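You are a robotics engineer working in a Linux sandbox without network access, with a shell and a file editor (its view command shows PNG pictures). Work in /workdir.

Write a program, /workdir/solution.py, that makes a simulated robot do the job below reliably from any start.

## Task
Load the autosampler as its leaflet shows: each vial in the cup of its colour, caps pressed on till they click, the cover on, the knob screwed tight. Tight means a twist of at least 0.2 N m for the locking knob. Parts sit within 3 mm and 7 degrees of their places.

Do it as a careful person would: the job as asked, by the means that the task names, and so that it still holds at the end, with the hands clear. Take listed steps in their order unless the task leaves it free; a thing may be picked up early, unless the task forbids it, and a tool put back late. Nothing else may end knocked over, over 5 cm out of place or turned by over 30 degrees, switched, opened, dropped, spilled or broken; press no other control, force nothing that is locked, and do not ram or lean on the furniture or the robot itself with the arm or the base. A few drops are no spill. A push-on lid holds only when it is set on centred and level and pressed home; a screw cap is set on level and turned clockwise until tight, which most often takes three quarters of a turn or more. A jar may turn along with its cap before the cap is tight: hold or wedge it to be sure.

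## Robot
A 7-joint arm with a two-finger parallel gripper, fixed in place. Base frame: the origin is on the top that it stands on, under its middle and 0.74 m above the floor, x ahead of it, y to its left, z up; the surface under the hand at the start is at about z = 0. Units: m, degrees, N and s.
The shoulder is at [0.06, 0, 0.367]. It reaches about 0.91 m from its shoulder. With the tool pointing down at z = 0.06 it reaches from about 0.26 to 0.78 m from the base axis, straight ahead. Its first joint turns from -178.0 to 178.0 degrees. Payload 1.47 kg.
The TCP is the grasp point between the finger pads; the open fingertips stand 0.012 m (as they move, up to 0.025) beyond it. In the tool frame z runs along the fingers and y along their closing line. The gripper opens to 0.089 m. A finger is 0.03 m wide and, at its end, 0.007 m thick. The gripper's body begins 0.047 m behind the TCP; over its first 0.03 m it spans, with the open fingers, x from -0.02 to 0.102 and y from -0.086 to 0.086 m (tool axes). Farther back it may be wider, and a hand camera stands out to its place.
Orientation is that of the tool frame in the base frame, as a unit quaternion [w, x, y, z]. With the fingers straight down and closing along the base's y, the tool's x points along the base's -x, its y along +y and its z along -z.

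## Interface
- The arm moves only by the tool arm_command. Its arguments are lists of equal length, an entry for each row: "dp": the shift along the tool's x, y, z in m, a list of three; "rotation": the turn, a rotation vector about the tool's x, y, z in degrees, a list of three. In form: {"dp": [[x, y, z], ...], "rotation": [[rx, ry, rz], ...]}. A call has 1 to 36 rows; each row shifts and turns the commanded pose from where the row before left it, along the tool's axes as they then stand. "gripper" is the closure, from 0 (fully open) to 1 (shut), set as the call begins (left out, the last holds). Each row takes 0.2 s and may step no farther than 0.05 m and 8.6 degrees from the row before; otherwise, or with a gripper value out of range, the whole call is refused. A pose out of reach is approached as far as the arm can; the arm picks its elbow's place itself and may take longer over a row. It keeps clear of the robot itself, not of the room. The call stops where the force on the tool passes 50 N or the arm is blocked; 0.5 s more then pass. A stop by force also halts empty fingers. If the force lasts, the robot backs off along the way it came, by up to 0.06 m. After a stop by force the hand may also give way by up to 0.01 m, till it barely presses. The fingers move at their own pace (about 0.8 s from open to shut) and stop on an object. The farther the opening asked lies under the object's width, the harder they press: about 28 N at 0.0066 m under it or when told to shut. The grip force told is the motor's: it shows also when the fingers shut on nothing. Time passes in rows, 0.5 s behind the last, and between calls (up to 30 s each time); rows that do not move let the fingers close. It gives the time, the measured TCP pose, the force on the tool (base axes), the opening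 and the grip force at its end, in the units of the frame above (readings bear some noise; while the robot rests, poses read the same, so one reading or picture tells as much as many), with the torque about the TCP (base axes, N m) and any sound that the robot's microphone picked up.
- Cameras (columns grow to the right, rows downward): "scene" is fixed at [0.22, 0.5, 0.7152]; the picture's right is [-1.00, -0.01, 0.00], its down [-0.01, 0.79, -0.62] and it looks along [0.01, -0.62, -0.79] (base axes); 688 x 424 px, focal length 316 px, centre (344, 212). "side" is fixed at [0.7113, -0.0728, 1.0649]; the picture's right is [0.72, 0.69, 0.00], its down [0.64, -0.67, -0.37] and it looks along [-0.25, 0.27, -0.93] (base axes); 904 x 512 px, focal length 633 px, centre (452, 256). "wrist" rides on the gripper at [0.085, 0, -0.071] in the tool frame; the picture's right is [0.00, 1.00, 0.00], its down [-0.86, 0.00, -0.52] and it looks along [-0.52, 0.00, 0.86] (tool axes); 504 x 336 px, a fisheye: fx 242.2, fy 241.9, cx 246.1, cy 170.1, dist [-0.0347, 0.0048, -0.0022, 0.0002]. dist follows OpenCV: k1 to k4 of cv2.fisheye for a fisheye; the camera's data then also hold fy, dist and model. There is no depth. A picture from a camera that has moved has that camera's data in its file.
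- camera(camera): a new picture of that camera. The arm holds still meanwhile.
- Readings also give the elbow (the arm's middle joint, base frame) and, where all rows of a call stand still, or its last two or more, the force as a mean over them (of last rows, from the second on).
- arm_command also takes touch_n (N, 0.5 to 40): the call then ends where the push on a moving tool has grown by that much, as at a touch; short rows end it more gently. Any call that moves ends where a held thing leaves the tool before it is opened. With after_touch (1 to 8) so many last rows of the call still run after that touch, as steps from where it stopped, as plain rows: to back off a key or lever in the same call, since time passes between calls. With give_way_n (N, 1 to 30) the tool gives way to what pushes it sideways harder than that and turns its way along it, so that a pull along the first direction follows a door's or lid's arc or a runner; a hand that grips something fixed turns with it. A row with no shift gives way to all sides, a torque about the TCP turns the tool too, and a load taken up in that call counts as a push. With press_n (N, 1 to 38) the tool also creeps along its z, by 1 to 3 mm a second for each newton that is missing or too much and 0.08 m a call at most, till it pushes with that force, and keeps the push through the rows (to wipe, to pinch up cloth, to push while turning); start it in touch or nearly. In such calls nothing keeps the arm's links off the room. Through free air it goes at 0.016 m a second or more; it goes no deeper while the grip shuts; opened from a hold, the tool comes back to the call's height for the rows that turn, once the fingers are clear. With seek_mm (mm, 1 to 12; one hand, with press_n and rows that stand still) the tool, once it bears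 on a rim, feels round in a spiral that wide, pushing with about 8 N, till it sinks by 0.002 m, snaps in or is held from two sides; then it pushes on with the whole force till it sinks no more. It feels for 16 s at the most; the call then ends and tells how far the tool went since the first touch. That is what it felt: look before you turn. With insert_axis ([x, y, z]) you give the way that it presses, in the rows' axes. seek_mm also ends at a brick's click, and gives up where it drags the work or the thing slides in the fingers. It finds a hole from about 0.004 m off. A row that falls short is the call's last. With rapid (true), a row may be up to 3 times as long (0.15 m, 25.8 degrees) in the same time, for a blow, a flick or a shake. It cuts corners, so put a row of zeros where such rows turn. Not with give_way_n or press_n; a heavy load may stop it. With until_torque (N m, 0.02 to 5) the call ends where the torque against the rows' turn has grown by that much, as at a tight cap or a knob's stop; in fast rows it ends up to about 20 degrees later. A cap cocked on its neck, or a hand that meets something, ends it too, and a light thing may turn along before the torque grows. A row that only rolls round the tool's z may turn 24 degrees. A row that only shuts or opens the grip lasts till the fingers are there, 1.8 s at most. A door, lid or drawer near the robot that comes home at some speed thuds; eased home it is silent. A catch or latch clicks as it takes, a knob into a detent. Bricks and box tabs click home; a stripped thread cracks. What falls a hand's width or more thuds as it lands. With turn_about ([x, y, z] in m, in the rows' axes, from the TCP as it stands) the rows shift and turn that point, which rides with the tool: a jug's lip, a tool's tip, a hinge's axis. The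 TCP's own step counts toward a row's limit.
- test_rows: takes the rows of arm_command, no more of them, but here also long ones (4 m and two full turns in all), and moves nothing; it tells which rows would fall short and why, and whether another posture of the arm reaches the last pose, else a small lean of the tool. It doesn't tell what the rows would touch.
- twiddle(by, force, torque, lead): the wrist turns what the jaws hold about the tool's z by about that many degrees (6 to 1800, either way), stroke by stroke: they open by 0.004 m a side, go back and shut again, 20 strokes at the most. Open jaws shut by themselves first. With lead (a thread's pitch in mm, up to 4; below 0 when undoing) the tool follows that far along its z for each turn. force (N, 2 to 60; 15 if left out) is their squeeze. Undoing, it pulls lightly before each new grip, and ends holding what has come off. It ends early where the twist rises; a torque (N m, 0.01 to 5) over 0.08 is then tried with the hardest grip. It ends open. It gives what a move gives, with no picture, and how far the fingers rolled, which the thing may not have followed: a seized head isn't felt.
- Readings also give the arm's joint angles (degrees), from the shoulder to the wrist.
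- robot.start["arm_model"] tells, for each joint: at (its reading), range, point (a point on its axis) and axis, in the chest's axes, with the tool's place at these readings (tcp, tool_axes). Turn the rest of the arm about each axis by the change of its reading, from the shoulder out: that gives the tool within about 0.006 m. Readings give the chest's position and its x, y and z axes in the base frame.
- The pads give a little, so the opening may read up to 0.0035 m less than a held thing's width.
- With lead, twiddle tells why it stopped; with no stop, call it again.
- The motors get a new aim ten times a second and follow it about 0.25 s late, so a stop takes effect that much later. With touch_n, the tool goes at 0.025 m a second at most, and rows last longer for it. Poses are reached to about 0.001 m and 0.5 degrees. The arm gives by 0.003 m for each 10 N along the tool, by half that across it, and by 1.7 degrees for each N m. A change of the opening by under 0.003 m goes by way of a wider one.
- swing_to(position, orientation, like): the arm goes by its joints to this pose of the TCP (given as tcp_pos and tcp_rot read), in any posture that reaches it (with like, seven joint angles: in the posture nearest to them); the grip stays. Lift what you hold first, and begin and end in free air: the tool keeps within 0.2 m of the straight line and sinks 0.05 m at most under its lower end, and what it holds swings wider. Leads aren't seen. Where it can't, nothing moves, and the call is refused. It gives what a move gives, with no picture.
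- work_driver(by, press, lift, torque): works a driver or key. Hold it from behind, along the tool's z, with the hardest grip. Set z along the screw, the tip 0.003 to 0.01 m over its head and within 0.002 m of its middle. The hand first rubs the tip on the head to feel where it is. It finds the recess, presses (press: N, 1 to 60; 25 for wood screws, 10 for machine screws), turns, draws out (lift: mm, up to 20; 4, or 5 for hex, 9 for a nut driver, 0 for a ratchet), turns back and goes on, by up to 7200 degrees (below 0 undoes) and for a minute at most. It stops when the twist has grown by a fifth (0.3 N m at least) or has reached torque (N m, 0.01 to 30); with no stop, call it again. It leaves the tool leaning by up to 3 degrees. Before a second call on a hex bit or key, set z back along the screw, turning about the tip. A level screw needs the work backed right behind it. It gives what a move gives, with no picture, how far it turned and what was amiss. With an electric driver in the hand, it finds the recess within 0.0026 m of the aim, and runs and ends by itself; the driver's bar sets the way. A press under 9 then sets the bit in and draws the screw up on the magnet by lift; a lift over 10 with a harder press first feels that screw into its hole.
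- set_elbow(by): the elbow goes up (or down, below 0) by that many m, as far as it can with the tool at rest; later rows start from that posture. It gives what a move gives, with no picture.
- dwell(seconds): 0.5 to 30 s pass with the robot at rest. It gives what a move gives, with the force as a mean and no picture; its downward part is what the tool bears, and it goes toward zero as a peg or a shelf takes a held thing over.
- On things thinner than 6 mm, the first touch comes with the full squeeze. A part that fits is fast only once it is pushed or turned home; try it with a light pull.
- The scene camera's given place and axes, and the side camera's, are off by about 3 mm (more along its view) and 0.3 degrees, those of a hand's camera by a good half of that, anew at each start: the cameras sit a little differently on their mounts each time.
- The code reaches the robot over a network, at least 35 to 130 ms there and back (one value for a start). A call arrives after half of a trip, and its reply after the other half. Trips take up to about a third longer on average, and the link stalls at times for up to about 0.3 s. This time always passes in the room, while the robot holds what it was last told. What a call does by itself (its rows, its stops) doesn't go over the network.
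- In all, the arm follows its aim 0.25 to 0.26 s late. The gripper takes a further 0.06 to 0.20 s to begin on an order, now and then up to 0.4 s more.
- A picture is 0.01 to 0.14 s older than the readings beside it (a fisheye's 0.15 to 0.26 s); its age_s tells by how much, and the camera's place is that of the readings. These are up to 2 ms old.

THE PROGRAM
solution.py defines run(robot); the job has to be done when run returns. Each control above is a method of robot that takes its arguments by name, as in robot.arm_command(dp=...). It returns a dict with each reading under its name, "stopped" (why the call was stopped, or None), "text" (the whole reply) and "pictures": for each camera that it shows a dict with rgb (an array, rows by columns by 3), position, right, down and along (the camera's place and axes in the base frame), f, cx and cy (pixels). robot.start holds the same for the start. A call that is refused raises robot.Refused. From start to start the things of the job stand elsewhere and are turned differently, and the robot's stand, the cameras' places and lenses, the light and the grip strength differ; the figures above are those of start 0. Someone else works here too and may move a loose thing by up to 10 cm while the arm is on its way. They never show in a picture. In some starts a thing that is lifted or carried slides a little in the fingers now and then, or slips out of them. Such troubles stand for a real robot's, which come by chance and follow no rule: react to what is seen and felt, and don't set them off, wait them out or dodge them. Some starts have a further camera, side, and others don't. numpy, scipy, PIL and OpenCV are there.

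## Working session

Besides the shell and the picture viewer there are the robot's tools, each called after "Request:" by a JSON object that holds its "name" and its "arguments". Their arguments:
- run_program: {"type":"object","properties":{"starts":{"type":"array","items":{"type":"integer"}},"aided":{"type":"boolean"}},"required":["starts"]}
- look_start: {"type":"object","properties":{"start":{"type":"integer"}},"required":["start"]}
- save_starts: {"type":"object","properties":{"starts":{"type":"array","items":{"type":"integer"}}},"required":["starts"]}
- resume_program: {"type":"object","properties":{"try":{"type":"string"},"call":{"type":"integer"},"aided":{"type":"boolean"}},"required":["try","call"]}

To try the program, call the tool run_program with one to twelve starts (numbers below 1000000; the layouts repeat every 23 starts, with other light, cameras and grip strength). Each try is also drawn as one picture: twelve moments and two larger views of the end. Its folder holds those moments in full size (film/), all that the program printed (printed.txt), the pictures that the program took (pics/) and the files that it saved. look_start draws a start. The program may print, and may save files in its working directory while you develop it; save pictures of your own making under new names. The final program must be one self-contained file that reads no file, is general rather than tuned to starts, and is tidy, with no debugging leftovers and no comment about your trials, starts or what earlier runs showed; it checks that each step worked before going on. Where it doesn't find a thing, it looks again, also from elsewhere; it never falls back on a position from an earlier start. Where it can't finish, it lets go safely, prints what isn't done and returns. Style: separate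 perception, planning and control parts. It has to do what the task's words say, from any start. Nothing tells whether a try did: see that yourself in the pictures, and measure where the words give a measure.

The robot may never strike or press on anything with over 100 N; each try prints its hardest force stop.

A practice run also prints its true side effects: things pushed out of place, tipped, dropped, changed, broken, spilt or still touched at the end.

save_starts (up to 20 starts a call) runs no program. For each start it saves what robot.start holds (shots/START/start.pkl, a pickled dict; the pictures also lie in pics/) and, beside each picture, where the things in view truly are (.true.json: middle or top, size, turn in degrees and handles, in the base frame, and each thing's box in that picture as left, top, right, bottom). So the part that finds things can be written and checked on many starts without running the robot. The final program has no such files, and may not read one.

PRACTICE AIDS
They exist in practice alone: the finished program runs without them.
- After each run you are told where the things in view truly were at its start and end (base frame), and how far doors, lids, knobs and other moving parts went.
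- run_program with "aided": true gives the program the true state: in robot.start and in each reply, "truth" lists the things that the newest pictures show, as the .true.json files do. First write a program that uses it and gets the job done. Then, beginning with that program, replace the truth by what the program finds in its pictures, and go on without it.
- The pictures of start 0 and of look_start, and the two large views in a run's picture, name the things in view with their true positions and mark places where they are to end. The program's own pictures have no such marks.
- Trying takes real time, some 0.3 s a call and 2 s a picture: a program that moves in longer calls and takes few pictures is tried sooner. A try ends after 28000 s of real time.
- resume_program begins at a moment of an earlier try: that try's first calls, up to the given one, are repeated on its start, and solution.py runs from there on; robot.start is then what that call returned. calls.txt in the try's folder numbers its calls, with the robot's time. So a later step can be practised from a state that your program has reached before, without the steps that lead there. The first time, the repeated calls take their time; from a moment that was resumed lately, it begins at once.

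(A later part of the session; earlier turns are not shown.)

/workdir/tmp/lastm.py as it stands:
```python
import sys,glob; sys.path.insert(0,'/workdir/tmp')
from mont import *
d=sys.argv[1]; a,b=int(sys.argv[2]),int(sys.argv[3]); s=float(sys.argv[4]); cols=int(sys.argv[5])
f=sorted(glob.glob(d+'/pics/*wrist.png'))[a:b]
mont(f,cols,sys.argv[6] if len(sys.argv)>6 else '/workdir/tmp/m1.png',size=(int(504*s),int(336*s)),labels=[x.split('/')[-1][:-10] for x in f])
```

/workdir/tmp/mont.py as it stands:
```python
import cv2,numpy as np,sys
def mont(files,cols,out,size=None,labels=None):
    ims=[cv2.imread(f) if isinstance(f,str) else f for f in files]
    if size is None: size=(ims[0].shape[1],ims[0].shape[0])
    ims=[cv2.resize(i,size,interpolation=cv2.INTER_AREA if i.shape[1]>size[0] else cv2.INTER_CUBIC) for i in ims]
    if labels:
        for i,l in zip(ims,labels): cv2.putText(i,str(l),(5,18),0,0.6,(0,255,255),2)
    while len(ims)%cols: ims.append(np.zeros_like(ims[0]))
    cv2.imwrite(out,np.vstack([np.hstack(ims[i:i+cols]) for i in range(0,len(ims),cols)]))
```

Request:
{"name": "run_program", "arguments": {"starts": [0]}}

```text
start 0: the program ran to its end; ended at 64 s after 54 calls; force stops 0; side effects: none; picture: runs/004_start0/film.png
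truly, at the start (base frame, m): vial carousel middle [0.245, 0.35, 0.039], turned 0.0 degrees; blank vial middle [0.526, 0.092, 0.026], turned -23.0 degrees; standard vial middle [0.372, 0.205, 0.032], turned -40.0 degrees; autosampler vial middle [0.131, 0.327, 0.032], turned -22.0 degrees; autosampler vial middle [0.442, 0.055, 0.026], turned -131.0 degrees; autosampler vial middle [0.335, 0.024, 0.026], turned 71.0 degrees; autosampler vial middle [0.292, 0.094, 0.026], turned 136.0 degrees; autosampler vial middle [0.07, 0.334, 0.026], turned 125.0 degrees; standard vial middle [0.257, 0.193, 0.032], turned -118.0 degrees; carousel cover middle [0.645, 0.35, 0.015], turned 0.0 degrees; snap cap middle [0.633, 0.095, 0.006], turned 106.0 degrees; snap cap middle [0.36, 0.159, 0.012], turned -79.0 degrees; snap cap middle [0.513, 0.199, 0.012], turned 115.0 degrees; snap cap middle [0.585, 0.221, 0.012], turned -174.0 degrees; snap cap middle [0.673, 0.219, 0.012], turned 100.0 degrees; snap cap middle [0.558, 0.178, 0.012], turned -53.0 degrees
truly, at the end (base frame, m): vial carousel middle [0.245, 0.35, 0.039], turned 0.0 degrees; blank vial middle [0.526, 0.092, 0.026], turned -23.0 degrees; standard vial middle [0.372, 0.205, 0.032], turned -40.0 degrees; autosampler vial middle [0.131, 0.327, 0.032], turned -22.0 degrees; autosampler vial middle [0.442, 0.055, 0.026], turned -131.0 degrees; autosampler vial middle [0.335, 0.024, 0.026], turned 71.0 degrees; autosampler vial middle [0.292, 0.094, 0.026], turned 136.0 degrees; autosampler vial middle [0.07, 0.334, 0.026], turned 125.0 degrees; standard vial middle [0.257, 0.193, 0.032], turned -118.0 degrees; carousel cover middle [0.645, 0.35, 0.015], turned 0.0 degrees; snap cap middle [0.633, 0.095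, 0.006], turned 106.0 degrees; snap cap middle [0.36, 0.159, 0.012], turned -79.0 degrees; snap cap middle [0.513, 0.199, 0.012], turned 115.0 degrees; snap cap middle [0.585, 0.221, 0.012], turned -174.0 degrees; snap cap middle [0.673, 0.219, 0.012], turned 100.0 degrees; snap cap middle [0.558, 0.178, 0.012], turned -53.0 degrees
 0.3001] [0.0, 0.708, -0.707, 0.001] [-63.1, -41.7, 76.9, 124.2, 42.6, 72.8, 84.3]
look [0.445      0.3585294  0.14750023]
[0.4447, 0.3583, 0.1474] [0.0, 0.707, -0.707, 0.0] [-73.4, -73.1, 96.9, 109.4, 76.0, 78.2, 89.7]
look [0.445      0.38703725 0.13417579]
[0.4451, 0.3872, 0.1342] [-0.121, -0.696, 0.697, -0.122] [-79.8, -80.0, 99.0, 87.8, 60.2, 86.6, 106.1]
look [0.445      0.31162694 0.14754212]
[0.4456, 0.3114, 0.1474] [0.182, -0.683, 0.684, 0.183] [-79.6, -51.9, 104.0, 129.5, 95.5, 69.8, 59.3]
look [0.45297768 0.335      0.15025674]
[0.4527, 0.3349, 0.1502] [0.085, 0.001, 0.996, -0.001] [1.6, 27.5, 41.4, 122.2, -43.2, 36.4, -106.2]
look [0.245      0.40161922 0.13417176]
[0.2451, 0.4011, 0.1342] [0.123, 0.697, -0.695, 0.123] [17.1, 43.3, 58.4, 113.0, -43.9, 71.8, -171.0]
look [0.245      0.3569842  0.14716382]
[0.2451, 0.357, 0.1472] [-0.033, 0.707, -0.706, -0.031] [-34.0, -41.5, 98.2, 141.5, 65.6, 48.2, 105.4]
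look [0.245      0.31104045 0.14007506]
[0.2449, 0.3109, 0.14] [-0.183, 0.684, -0.682, -0.183] [8.6, -0.1, 52.6, 156.4, 102.5, 14.3, 51.6]
[0.4447, 0.3001, 0.2501] [0.001, -0.502, 0.865, 0.0] [76.1, 10.9, -39.6, 119.9, 8.7, 51.9, 151.4]
look [0.6641831  0.3832261  0.10208507]
refused it found no way there; nothing moved
look [0.63717284 0.33644296 0.1092461 ]
[0.6374, 0.3362, 0.109] [0.189, -0.488, 0.845, 0.109] [35.0, 45.1, -6.6, 95.9, 46.1, 23.1, 110.8]
look [0.77299307 0.17       0.07020606]
refused it found no way there; nothing moved
look [0.74644489 0.16339229 0.08155871]
[0.7463, 0.1636, 0.0816] [0.209, 0.251, 0.943, -0.056] [5.6, 57.6, 15.6, 78.0, -53.2, 37.9, -97.2]
look [0.58076124 0.2        0.08885315]
[0.5806, 0.1999, 0.0886] [0.0, 0.001, 1.0, 0.0] [-11.6, 44.7, 35.9, 105.1, -37.4, 42.7, -134.9]
look [0.53076124 0.08       0.09885315]
[0.5309, 0.0799, 0.0994] [0.0, 0.001, 1.0, 0.0] [-33.9, 34.2, 42.7, 124.4, -40.1, 36.1, -142.2]
look [0.44860771 0.04355511 0.09155871]
[0.4487, 0.0438, 0.0914] [0.186, 0.487, 0.846, -0.108] [28.2, 16.5, -16.3, 145.1, -60.5, 22.1, -50.0]
[0.3999, 0.1, 0.25] [0.001, -0.707, 0.707, 0.0] [-58.8, -48.3, 68.6, 143.4, 48.5, 68.1, 67.9]
look [0.372      0.22851768 0.09459474]
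[0.3718, 0.2285, 0.0943] [-0.062, 0.704, -0.704, -0.061] [7.6, 14.8, 25.7, 150.5, 10.8, 10.8, 111.7]
look [0.31       0.07315768 0.11170274]
[0.3098, 0.0732, 0.1116] [-0.06, 0.705, -0.704, -0.062] [-3.4, -8.0, 21.9, 170.3, 42.0, 18.6, 68.0]
[0.4001, 0.1, 0.25] [0.002, -0.706, 0.708, 0.001] [-12.0, -18.3, 28.0, 147.1, 11.3, 49.6, 97.6]
```

```bash
cd /workdir; python3 tmp/lastm.py runs/004_start0 1 7 1.8 2 tmp/m1.png;  python3 tmp/lastm.py runs/004_start0 7 17 1.3 3 tmp/m2.png
```

```text
(no output)
```

View /workdir/tmp/m1.png

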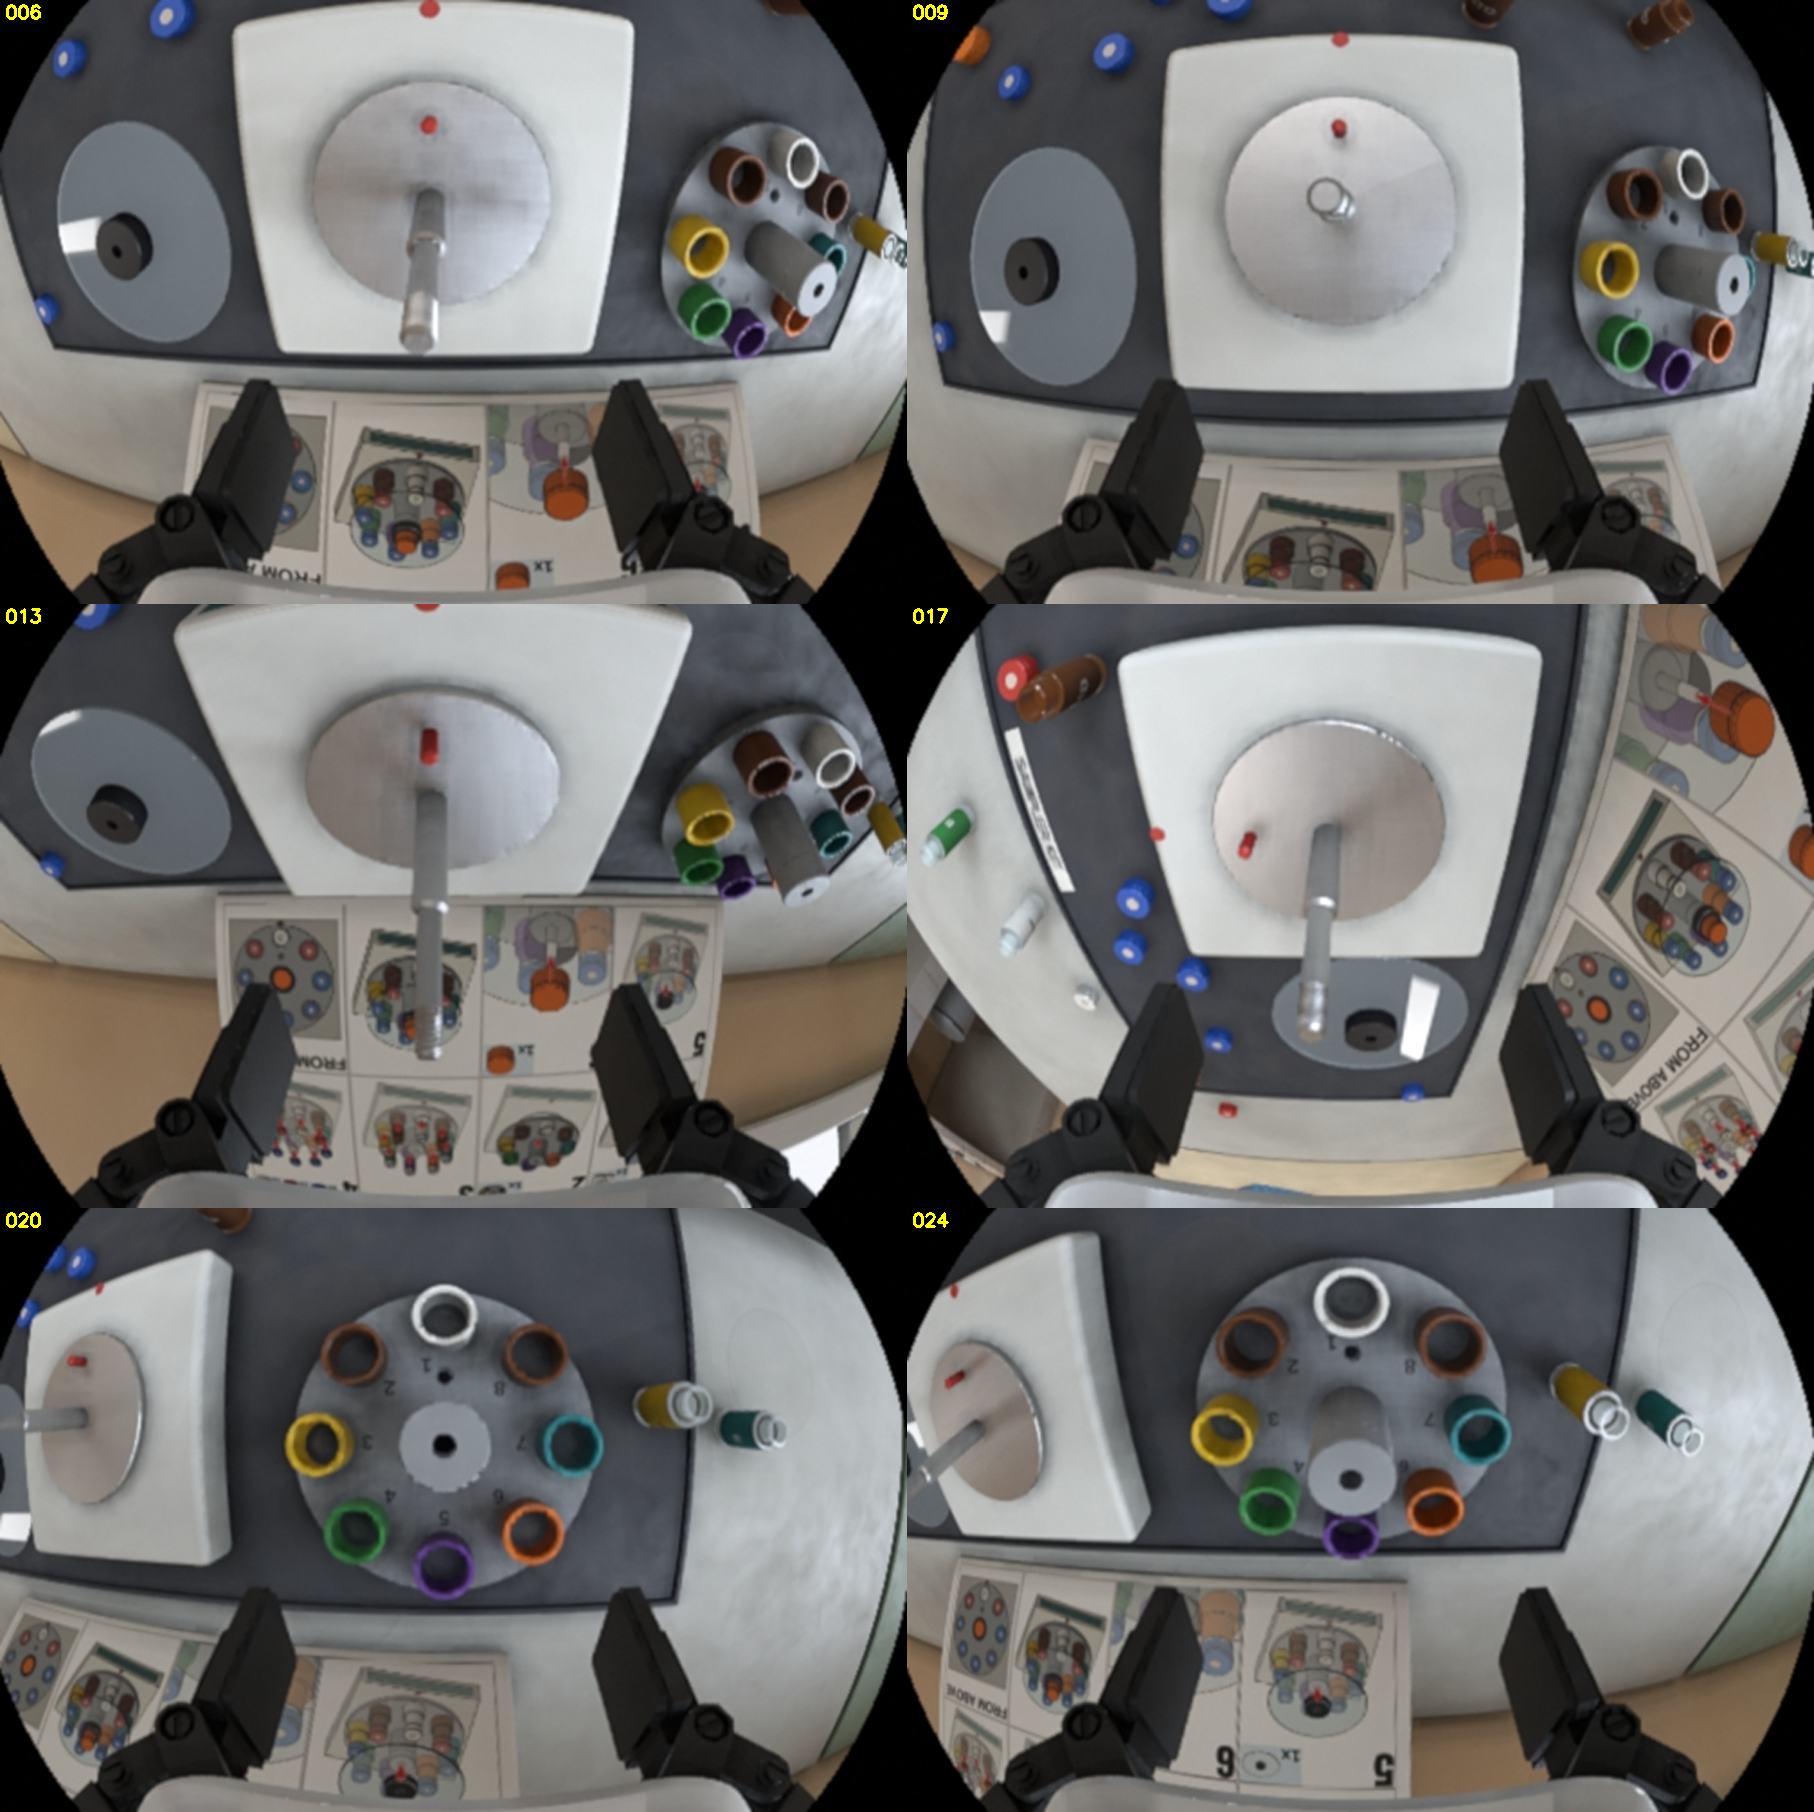

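View /workdir/tmp/m2.png

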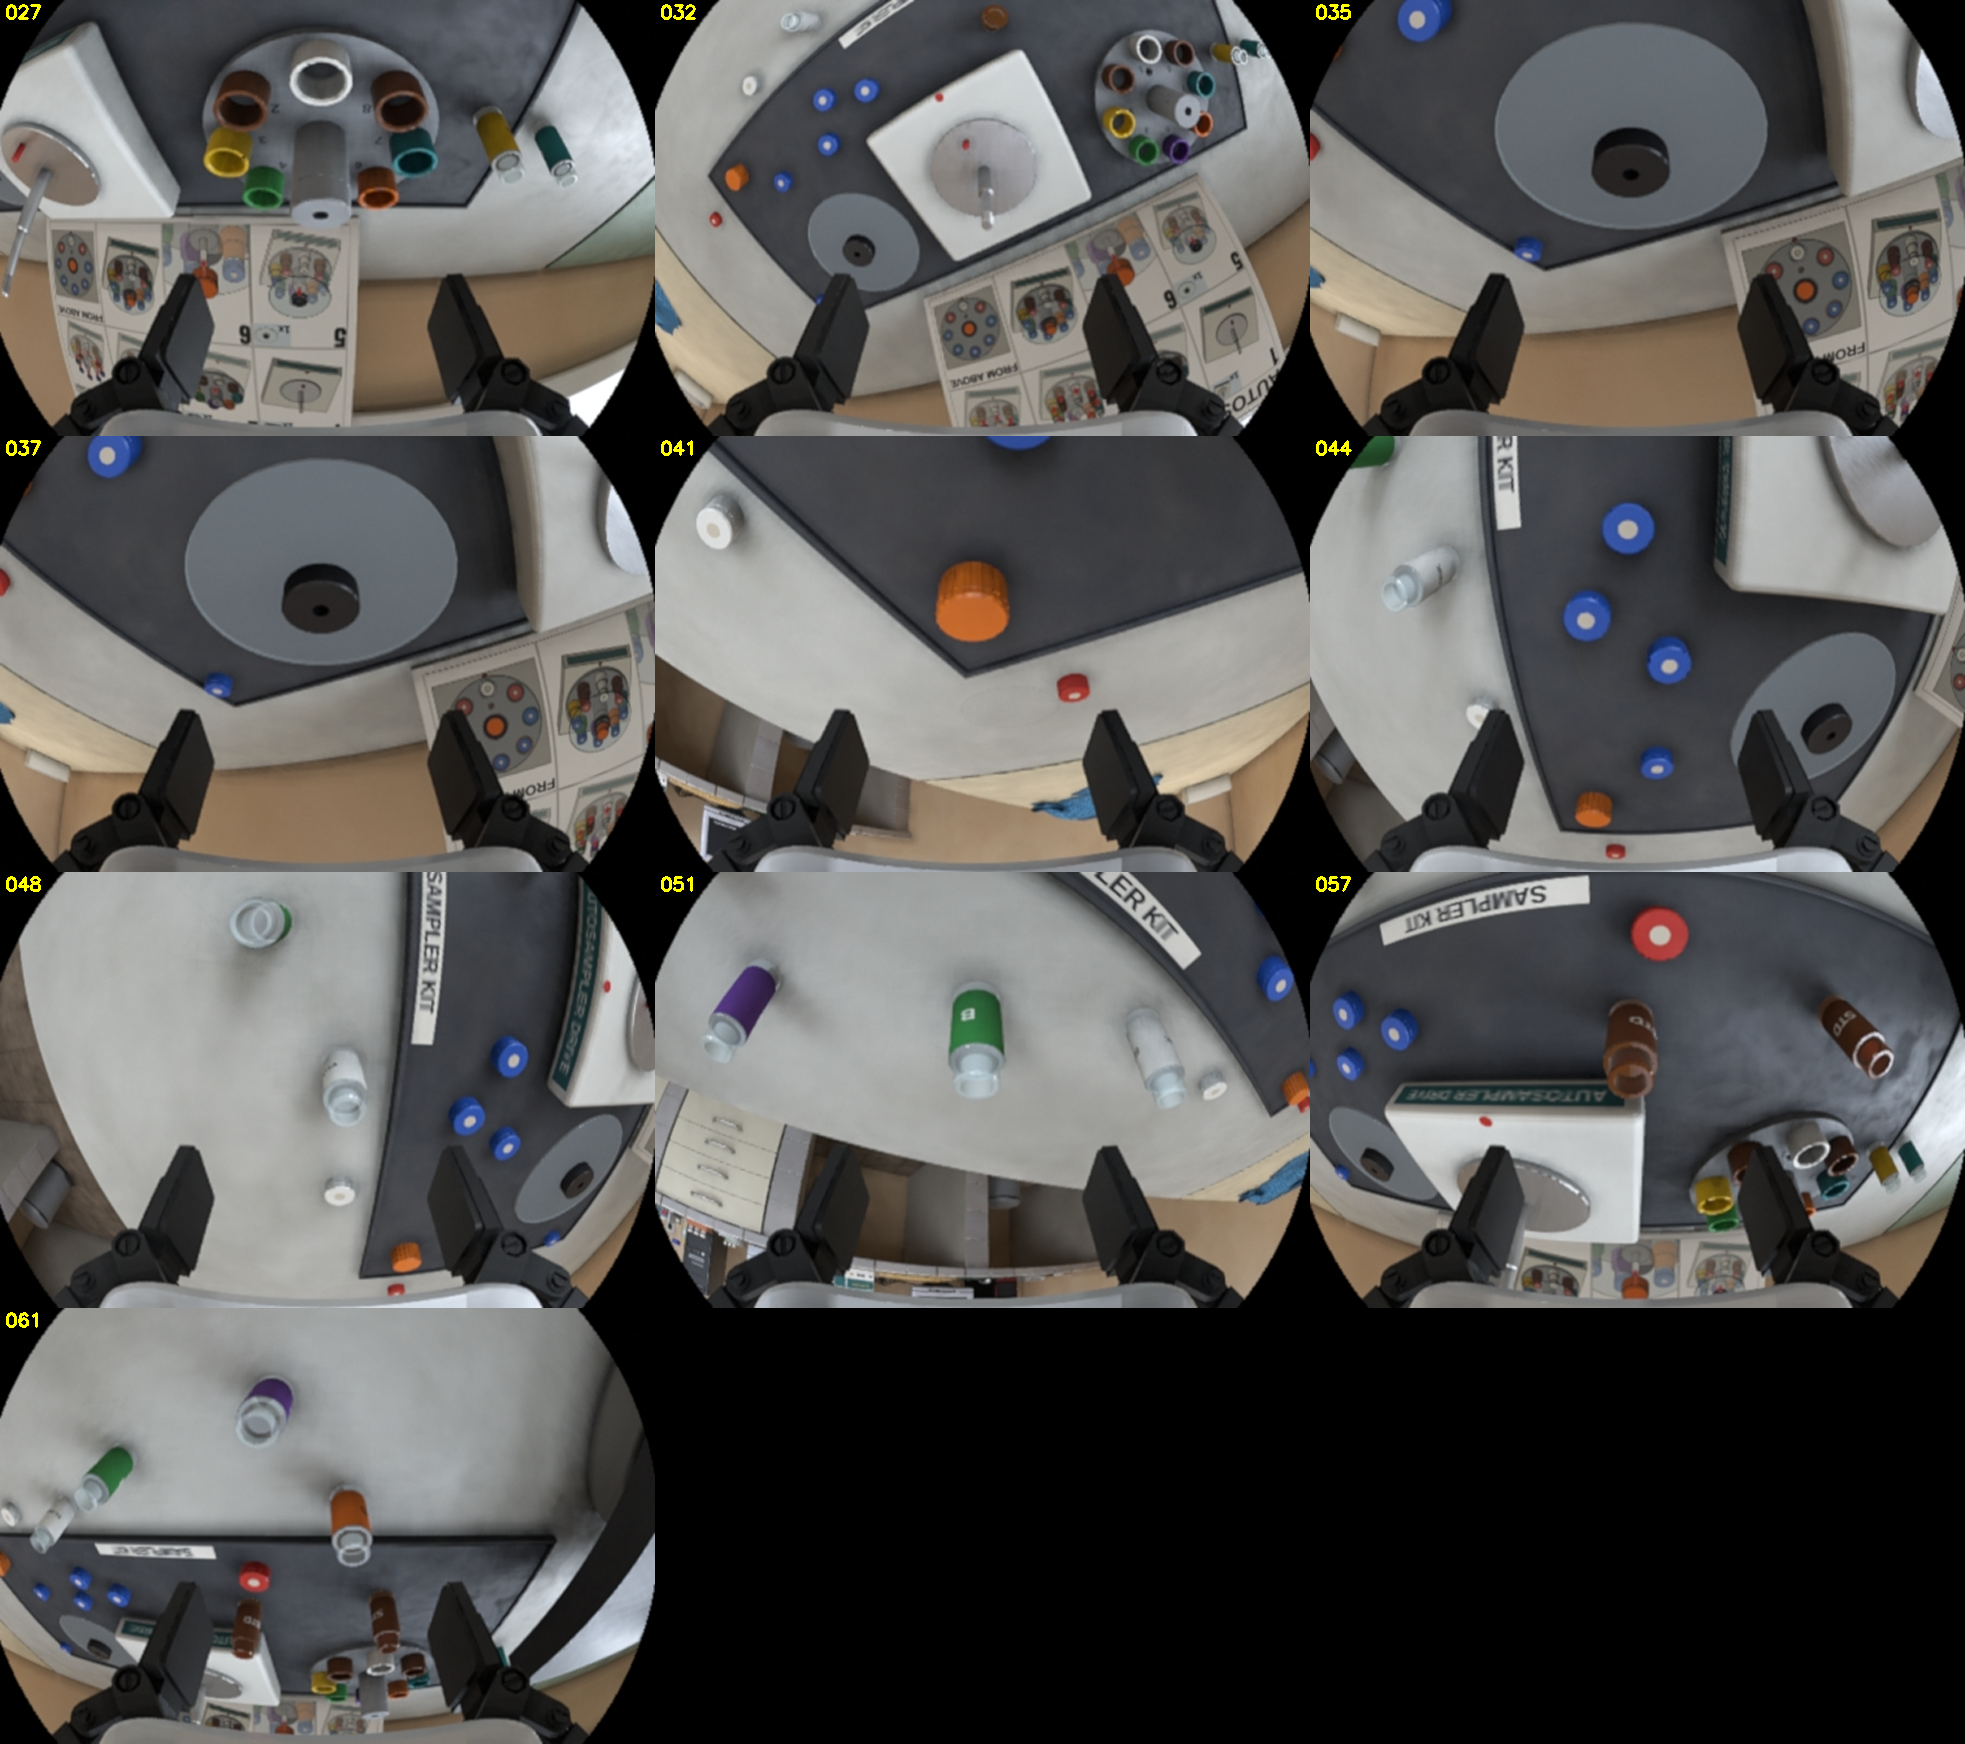

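```bash
cd /workdir; cat > tmp/cam.py <<'E'
import numpy as np, json, cv2, glob
class Cam:
    def __init__(s,path):
        d=json.load(open(path[:-4]+'.json')); s.d=d
        s.bgr=cv2.imread(path); s.p=np.array(d['position'])
        R=np.array([d['right'],d['down'],d['along']]).T; u,_,vt=np.linalg.svd(R); s.R=u@vt
        s.f=d['f']; s.fy=d.get('fy',d['f']); s.c=np.array([d['cx'],d['cy']]); s.k=np.array(d.get('dist',[0,0,0,0])); s.fish=d.get('model')=='fisheye'
    def proj(s,P):
        q=(np.asarray(P,float)-s.p)@s.R
        if not s.fish: return q[...,:2]/q[...,2:]*[s.f,s.fy]+s.c
        r=np.hypot(q[...,0],q[...,1])+1e-12; t=np.arctan2(r,q[...,2]); t2=t*t
        td=t*(1+t2*(s.k[0]+t2*(s.k[1]+t2*(s.k[2]+t2*s.k[3]))))
        return q[...,:2]*(td/r)[...,None]*[s.f,s.fy]+s.c
    def ray(s,uv):
        m=(np.asarray(uv,float)-s.c)/[s.f,s.fy]
        if not s.fish: d=np.concatenate([m,np.ones_like(m[...,:1])],-1); d/=np.linalg.norm(d,axis=-1,keepdims=True); return d@s.R.T
        td=np.hypot(m[...,0],m[...,1])+1e-12; t=td.copy()
        for _ in range(8):
            t2=t*t; t=td/(1+t2*(s.k[0]+t2*(s.k[1]+t2*(s.k[2]+t2*s.k[3]))))
        return np.concatenate([m*(np.sin(t)/td)[...,None],np.cos(t)[...,None]],-1)@s.R.T
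def side_view(c,xy,z0,z1,half,res):
    """resample the picture on the vertical plane through xy that faces the camera"""
    d=np.array(xy)-c.p[:2]; d/=np.linalg.norm(d); t=np.array([d[1],-d[0]])
    a=np.arange(-half,half,res); z=np.arange(z1,z0,-res)
    A,Z=np.meshgrid(a,z); P=np.stack([xy[0]+A*t[0],xy[1]+A*t[1],Z],-1)
    uv=c.proj(P).astype(np.float32); im=cv2.remap(c.bgr,uv[...,0],uv[...,1],cv2.INTER_CUBIC)
    for zz in np.arange(np.ceil(z0*200)/200,z1,0.005):
        r=int(round((z1-zz)/res)); cv2.line(im,(0,r),(12,r),(0,0,255),1)
        if round(zz*1000)%10==0: cv2.putText(im,str(round(zz*1000)),(14,r+4),0,0.4,(0,0,255),1)
    return im
def top_view(c,xy,z,half,res):
    a=np.arange(-half,half,res); X,Y=np.meshgrid(xy[0]+a,xy[1]-a)
    uv=c.proj(np.stack([X,Y,np.full_like(X,z)],-1)).astype(np.float32); return cv2.remap(c.bgr,uv[...,0],uv[...,1],cv2.INTER_CUBIC)
E
cat > tmp/geo1.py <<'E'
import sys; sys.path.insert(0,'tmp')
from cam import *
from scipy.optimize import least_squares
from scipy.ndimage import map_coordinates
from scipy.spatial.transform import Rotation as Rot
D='runs/004_start0/pics/'
C={n:Cam(D+f'{n:03d}_wrist.png') for n in (6,9,13,17,20,24,27,32,35,37,41,44,48,51,57,61)}
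def tri(obs):
    A=np.zeros((3,3)); b=np.zeros(3)
    for n,u,v in obs:
        c=C[n]; d=c.ray(np.array([u,v])); M=np.eye(3)-np.outer(d,d); A+=M; b+=M@c.p
    X=np.linalg.solve(A,b); return X,[np.round(C[n].proj(X)-[u,v],1).tolist() for n,u,v in obs]
def m(n,x,y):
    i=[6,9,13,17,20,24].index(n); return (n,(x-907*(i%2))/1.8-0.2,(y-604*(i//2))/1.8-0.2)
print('dot',tri([m(6,430,9),m(9,1340,39),m(17,1157,834),m(20,100,1288)]))
print('pin top',tri([m(6,429,126),m(9,1339,127),m(13,429,759),m(17,1245,852)]))
print('spindle top',tri([m(6,418,338),m(9,1325,196),m(13,429,1053),m(17,1310,1031)]))
print('platter',tri([m(6,431,197),m(13,431,797),m(17,1327,831)]))
print('step',tri([m(6,426,246),m(13,431,907),m(17,1322,901)]))
print('hub top',tri([m(20,444,1445),m(24,1351,1478),m(6,818,289),m(9,1734,284)]))
print('white',tri([m(20,444,1315),m(24,1351,1302),m(6,801,161),m(9,1691,173)]))
print('yellow',tri([m(20,317,1445),m(24,1222,1436),m(6,706,252),m(9,1616,270)]))
print('index',tri([m(20,445,1377),m(24,1352,1352),m(6,775,196),m(9,1674,217)]))
ims=[side_view(C[13],(0.445,0.335),0.03,0.145,0.02,0.00015),side_view(C[51],(0.442,0.055),-0.03,0.085,0.025,0.00015),side_view(C[57],(0.372,0.205),-0.03,0.085,0.025,0.00015),side_view(C[27],(0.245,0.35),-0.02,0.095,0.03,0.00015),side_view(C[35],(0.645,0.35),-0.03,0.085,0.03,0.00015)]
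h=min(i.shape[0] for i in ims)
cv2.imwrite('tmp/m1.png',np.hstack([i[:h] for i in ims]))
E
python3 tmp/geo1.py
```

```text
dot (array([0.4505488, 0.246156 , 0.0422936]), [[-0.4, -0.8], [-0.1, -0.0], [0.8, -1.9], [-1.0, 0.0]])
pin top (array([0.45041098, 0.29343542, 0.06251459]), [[-0.3, 0.1], [-0.3, -1.0], [0.0, 0.5], [0.5, -0.7]])
spindle top (array([0.45040935, 0.32566079, 0.14477093]), [[-0.2, 0.0], [0.6, -1.7], [-0.7, 0.7], [1.2, -1.0]])
platter (array([0.45045791, 0.32502365, 0.04819294]), [[-0.4, 0.6], [0.4, -0.3], [-0.4, 0.0]])
step (array([0.44988591, 0.32603984, 0.09606239]), [[1.0, 0.2], [0.2, -1.1], [0.3, 1.4]])
hub top (array([0.24551487, 0.35077415, 0.07241408]), [[0.0, -0.3], [0.1, 0.2], [-0.0, 0.1], [-0.1, 0.0]])
white (array([0.24568672, 0.29106695, 0.03249262]), [[-0.0, -0.4], [-0.0, -0.6], [-0.2, 0.3], [0.1, 0.4]])
yellow (array([0.30523062, 0.35141093, 0.03237109]), [[-0.6, -0.1], [0.4, -0.2], [-0.2, -0.3], [0.3, 0.4]])
index (array([0.24511259, 0.31822266, 0.01451075]), [[0.0, -0.8], [0.1, 0.3], [-0.2, -0.2], [0.1, 0.5]])
```

View /workdir/tmp/m1.png

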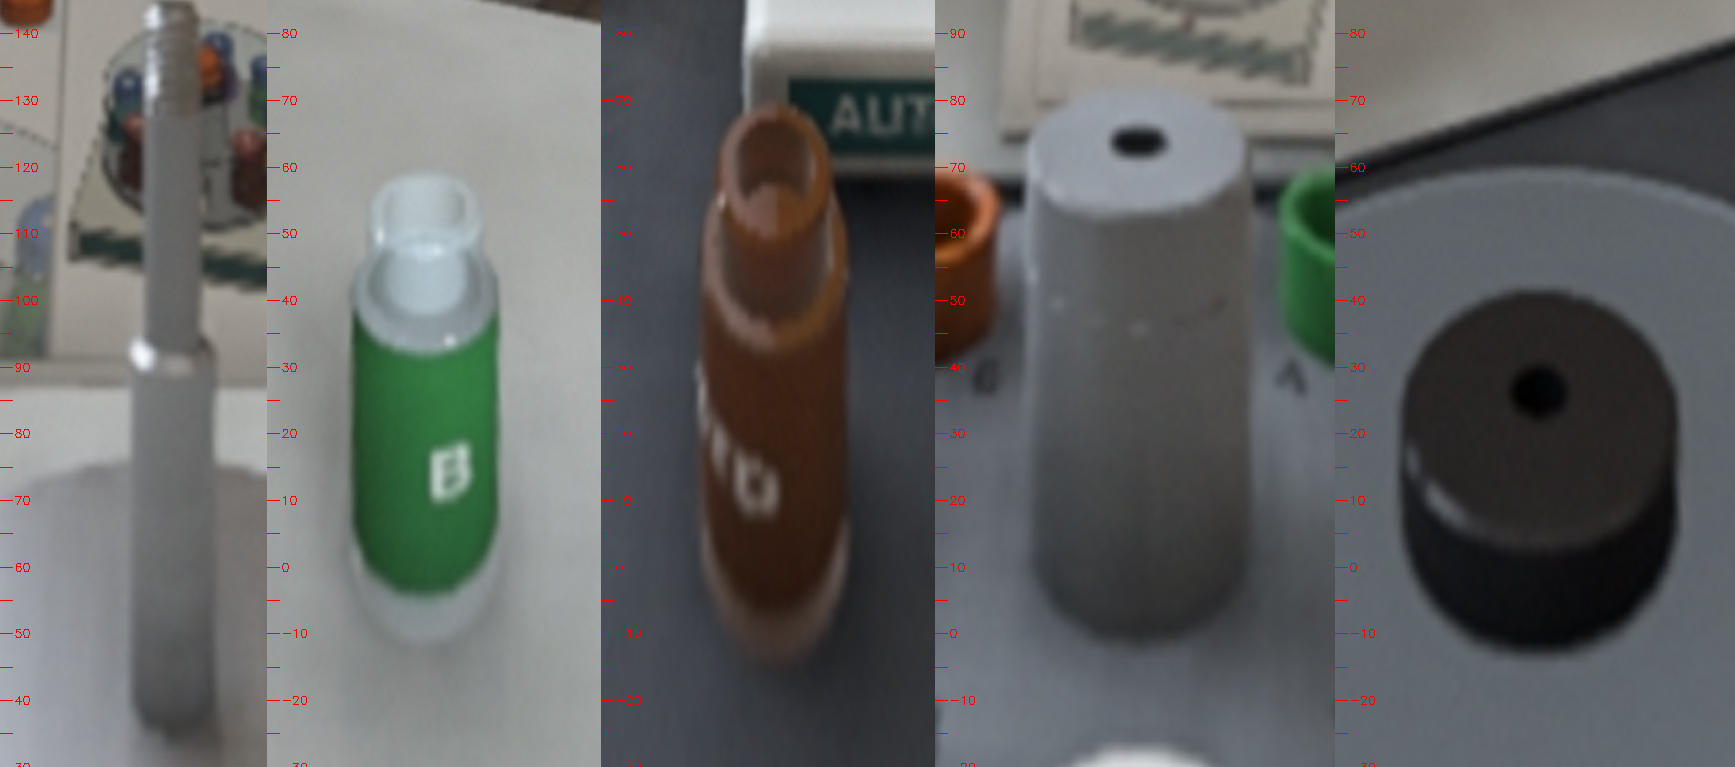

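```bash
cd /workdir; mkdir -p dev; cat > dev/lib0.py <<'E'
import numpy as np, os, sys, time
from scipy.spatial.transform import Rotation as Rot
np.set_printoptions(precision=4,suppress=True,linewidth=160)
def quatR(q): return Rot.from_quat([q[1],q[2],q[3],q[0]]).as_matrix()
def Rquat(R):
    q=Rot.from_matrix(R).as_quat(); return [float(q[3]),float(q[0]),float(q[1]),float(q[2])]
def rv(v): return Rot.from_rotvec(np.radians(v)).as_matrix()
def down(yaw,tilt=0):
    x=-np.array([np.cos(np.radians(yaw)),np.sin(np.radians(yaw)),0]); z=np.array([0,0,-1.]); R=np.c_[x,np.cross(z,x),z]
    return R@rv([0,-tilt,0])
class Kin:
    def __init__(s,start):
        m=start['arm_model']; s.q0=np.radians(m['at']); s.lim=np.radians(m['range']); c=np.array(start['chest position']); A=np.array(start['chest axes']).T
        s.pt=np.array(m['point'])@A.T+c; s.ax=np.array(m['axis'])@A.T; s.ax/=np.linalg.norm(s.ax,axis=1)[:,None]
        s.p=A@np.array(m['tcp'])+c; s.R=A@np.array(m['tool_axes']).T
    def fk(s,q):
        R=np.eye(3); t=np.zeros(3); P=[];A=[]
        Rs=Rot.from_rotvec(s.ax*(q-s.q0)[:,None]).as_matrix()
        for i in range(7):
            P.append(R@s.pt[i]+t); A.append(R@s.ax[i]); t=t+R@(s.pt[i]-Rs[i]@s.pt[i]); R=R@Rs[i]
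        return R@s.p+t,R@s.R,np.array(P),np.array(A)
    def ik(s,p,R):
        az=np.arctan2(p[1],p[0]-0.06); yaw=np.arctan2(-R[1,0],-R[0,0])
        best=None
        q=np.array([az,0.3,0,2.0,0,0.7,0]); 
        _,R0,_,_=s.fk(q); y0=np.arctan2(-R0[1,0],-R0[0,0]); q[6]=(y0-yaw+np.pi)%(2*np.pi)-np.pi
        for it in range(60):
            pp,RR,P,A=s.fk(q); e=np.r_[p-pp,0.3*Rot.from_matrix(R@RR.T).as_rotvec(),-0.05*q[2]]
            J=np.vstack([np.cross(A,pp-P).T,0.3*A.T,[0,0,0.05,0,0,0,0]])
            q=np.clip(q+np.clip(np.linalg.solve(J.T@J+1e-5*np.eye(7),J.T@e),-.3,.3),s.lim[:,0],s.lim[:,1])
            if np.linalg.norm(e[:6])<1e-4: break
        return np.degrees(q),np.linalg.norm(e[:6])
class Arm:
    def __init__(s,robot):
        s.r=robot; s.kin=Kin(robot.start); s.up(robot.start)
    def up(s,r):
        s.last=r; s.p=np.array(r['tcp_pos']); s.R=quatR(r['tcp_rot']); return r
    def rows(s,p,R,step=0.045,turn=8):
        w=Rot.from_matrix(s.R.T@R).as_rotvec(); n=int(max(1,np.ceil(np.linalg.norm(p-s.p)/step),np.ceil(np.degrees(np.linalg.norm(w))/turn)))
        dp=[];rot=[];Rc=s.R.copy(); dR=Rot.from_rotvec(w/n).as_matrix()
        for i in range(n):
            dp.append((Rc.T@(p-s.p)/n).tolist()); rot.append(np.degrees(w/n).tolist()); Rc=Rc@dR
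        return dp,rot
    def go(s,p,R=None,step=0.045,still=0,say=True,**k):
        p=np.array(p,float); R=s.R if R is None else R
        dp,rot=s.rows(p,R,step); dp+=[[0,0,0]]*still; rot+=[[0,0,0]]*still
        r=s.up(s.r.arm_command(dp=dp,rotation=rot,**k))
        if say: s.say('go',p,R)
        return r
    def say(s,tag,p=None,R=None):
        r=s.last
        e='' if p is None else 'err mm %s deg %s'%(np.round((s.p-p)*1e3,1),np.round(np.degrees(Rot.from_matrix(s.R@R.T).as_rotvec()),2))
        extra={k:v for k,v in r.items() if k not in ('text','pictures','truth','tcp_pos','tcp_rot','ft_force','wrist_torque','finger_gap','grip_force','joint angles','elbow','chest position','chest axes','clock','stopped',"joints allow a turn about the tool's z of")}
        print(tag,r['clock'],s.p,e,'F',r['ft_force'],'T',r['wrist_torque'],'gap',r['finger_gap'],r['grip_force'],np.round(r['joint angles']).astype(int),r['stopped'] or '',extra or '')
    def swing(s,p,R):
        p=np.array(p,float); q,e=s.kin.ik(p,R); print('ik',np.round(q),e)
        s.up(s.r.swing_to(position=p.tolist(),orientation=Rquat(R),like=q.tolist())); s.say('swing',p,R)
    def grip(s,g,n=1):
        s.up(s.r.arm_command(dp=[[0,0,0]]*n,rotation=[[0,0,0]]*n,gripper=g)); s.say('grip %.2f'%g)
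    def pic(s,c='wrist'): return s.r.camera(camera=c)['pictures'][c]
E
cat > dev/e1.py <<'E'
def run(robot):
    a=Arm(robot)
    a.swing([0.45,0.0,0.25],down(0))
    for i in range(3): a.go(a.p)
    for p,y in [([0.45,0.2,0.25],90),([0.25,0.35,0.25],170),([0.65,0.2,0.25],90),([0.65,0.1,0.2],-45),([0.3,0.0,0.25],-120),([0.6,-0.03,0.05],0)]:
        a.go(p,down(y)); a.go(p,down(y)); a.go(p,down(y))
    for g in (0,0.2,0.4,0.55,0.65,0.75,0.9,1.0):
        a.grip(g); a.pic()
        a.go([0.6,-0.03,0.032],down(0),say=False)
        a.go([0.6,-0.03,0.005],down(0),step=0.001,touch_n=3)
        a.up(robot.dwell(seconds=0.5)); a.say('dwell')
        a.go([0.6,-0.03,0.05],down(0),say=False)
    print(a.last['text'])
    for x,y,z in [(0.62,0.16,0.006),(0.6,0.128,0.012),(0.52,0.27,0.042),(0.48,0.31,0.048),(0.45,0.325,0.144),(0.245,0.35,0.072)]:
        a.go([a.p[0],a.p[1],0.2],say=False); a.go([x,y,0.2],down(0),say=False);a.go([x,y,z+0.04],down(0),say=False);a.go([x,y,z+0.035],down(0),say=False)
        a.go([x,y,z+0.012],down(0),step=0.001,touch_n=3); a.up(robot.dwell(seconds=0.5)); a.say('dwell')
    a.go([a.p[0],a.p[1],0.2])
    print(robot.test_rows(dp=[[-0.8,0,0]],rotation=[[0,0,0]]))
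    print(robot.test_rows(dp=[[-0.1,0,0]],rotation=[[0,0,0]]))
E
cat dev/lib0.py dev/e1.py > solution.py; cat > tmp/last.sh <<'E'
ls -d /workdir/runs/* | tail -1
E
```

```text
(no output)
```

Request:
{"name": "run_program", "arguments": {"starts": [0]}}

```text
start 0: the program crashed; ended at 120 s after 93 calls; force stops 1, the hardest at 60 N; side effects: as drive is still touched; picture: runs/005_start0/film.png
truly, at the start (base frame, m): vial carousel middle [0.245, 0.35, 0.039], turned 0.0 degrees; blank vial middle [0.526, 0.092, 0.026], turned -23.0 degrees; standard vial middle [0.372, 0.205, 0.032], turned -40.0 degrees; autosampler vial middle [0.131, 0.327, 0.032], turned -22.0 degrees; autosampler vial middle [0.442, 0.055, 0.026], turned -131.0 degrees; autosampler vial middle [0.335, 0.024, 0.026], turned 71.0 degrees; autosampler vial middle [0.292, 0.094, 0.026], turned 136.0 degrees; autosampler vial middle [0.07, 0.334, 0.026], turned 125.0 degrees; standard vial middle [0.257, 0.193, 0.032], turned -118.0 degrees; carousel cover middle [0.645, 0.35, 0.015], turned 0.0 degrees; snap cap middle [0.633, 0.095, 0.006], turned 106.0 degrees; snap cap middle [0.36, 0.159, 0.012], turned -79.0 degrees; snap cap middle [0.513, 0.199, 0.012], turned 115.0 degrees; snap cap middle [0.585, 0.221, 0.012], turned -174.0 degrees; snap cap middle [0.673, 0.219, 0.012], turned 100.0 degrees; snap cap middle [0.558, 0.178, 0.012], turned -53.0 degrees
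truly, at the end (base frame, m): vial carousel middle [0.245, 0.35, 0.039], turned 0.0 degrees; blank vial middle [0.526, 0.092, 0.026], turned -23.0 degrees; standard vial middle [0.372, 0.205, 0.032], turned -40.0 degrees; autosampler vial middle [0.131, 0.327, 0.032], turned -22.0 degrees; autosampler vial middle [0.442, 0.055, 0.026], turned -131.0 degrees; autosampler vial middle [0.335, 0.024, 0.026], turned 71.0 degrees; autosampler vial middle [0.292, 0.094, 0.026], turned 136.0 degrees; autosampler vial middle [0.07, 0.334, 0.026], turned 125.0 degrees; standard vial middle [0.257, 0.193, 0.032], turned -118.0 degrees; carousel cover middle [0.645, 0.35, 0.015], turned 0.0 degrees; snap cap middle [0.633, 0.095, 0.006], turned 106.0 degrees; snap cap middle [0.36, 0.159, 0.012], turned -79.0 degrees; snap cap middle [0.513, 0.199, 0.012], turned 115.0 degrees; snap cap middle [0.585, 0.221, 0.012], turned -174.0 degrees; snap cap middle [0.673, 0.219, 0.012], turned 100.0 degrees; snap cap middle [0.558, 0.178, 0.012], turned -53.0 degrees
 much as was asked; the commanded pose now lies on the row's line, as far along as the tool got {'stopped in row 14': "the force on the tool changed by as much as was asked; the commanded pose now lies on the row's line, as far along as the tool got"}
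dwell 95.1 [0.6224 0.1576 0.0305]  F [-0.8, 0.4, 0.2] T [0.04, 0.0, -0.01] gap 0.0001 21.4 [ 69  95 -81  92  95  82 156]  {'mean force': [-0.18, -0.08, 0.67]}
go 103.3 [0.6027 0.1267 0.0344] err mm [ 2.7 -1.3 10.4] deg [-0.11 -0.11 -0.34] F [0.5, 0.2, -0.2] T [0.02, -0.02, -0.01] gap 0.0001 22.5 [ 71  93 -80  99  95  81 151] stopped in row 16: the force on the tool changed by as much as was asked; the commanded pose now lies on the row's line, as far along as the tool got {'stopped in row 16': "the force on the tool changed by as much as was asked; the commanded pose now lies on the row's line, as far along as the tool got"}
dwell 104.3 [0.6018 0.1266 0.0342]  F [0.0, -0.5, 0.6] T [0.0, 0.0, 0.01] gap 0.0001 23.1 [ 71  93 -80 100  95  81 151]  {'mean force': [-0.33, -0.02, 0.52]}
go 113.0 [0.5204 0.2697 0.0663] err mm [ 0.4 -0.3 12.3] deg [-0.11 -0.11  0.11] F [-0.4, -0.8, 1.1] T [-0.01, 0.02, 0.0] gap 0.0001 21.8 [ 93  92 -83 106  93  84 166] stopped in row 16: the force on the tool changed by as much as was asked; the commanded pose now lies on the row's line, as far along as the tool got {'stopped in row 16': "the force on the tool changed by as much as was asked; the commanded pose now lies on the row's line, as far along as the tool got"}
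dwell 114.1 [0.5204 0.2698 0.0663]  F [-0.2, -0.9, 0.7] T [0.02, 0.01, -0.02] gap 0.0001 22.6 [ 93  92 -83 106  93  84 166]  {'mean force': [-0.06, -0.27, 0.5]}
Traceback (most recent call last):
  File "solution.py", line 76, in run
    a.go([x,y,z+0.012],down(0),step=0.001,touch_n=3); a.up(robot.dwell(seconds=0.5)); a.say('dwell')
    ~~~~^^^^^^^^^^^^^^^^^^^^^^^^^^^^^^^^^^^^^^^^^^^^
  File "solution.py", line 47, in go
    r=s.up(s.r.arm_command(dp=dp,rotation=rot,**k))
           ~~~~~~~~~~~~~~~^^^^^^^^^^^^^^^^^^^^^^^^
Refused: dp must be a list of 1 to 36 entries
```

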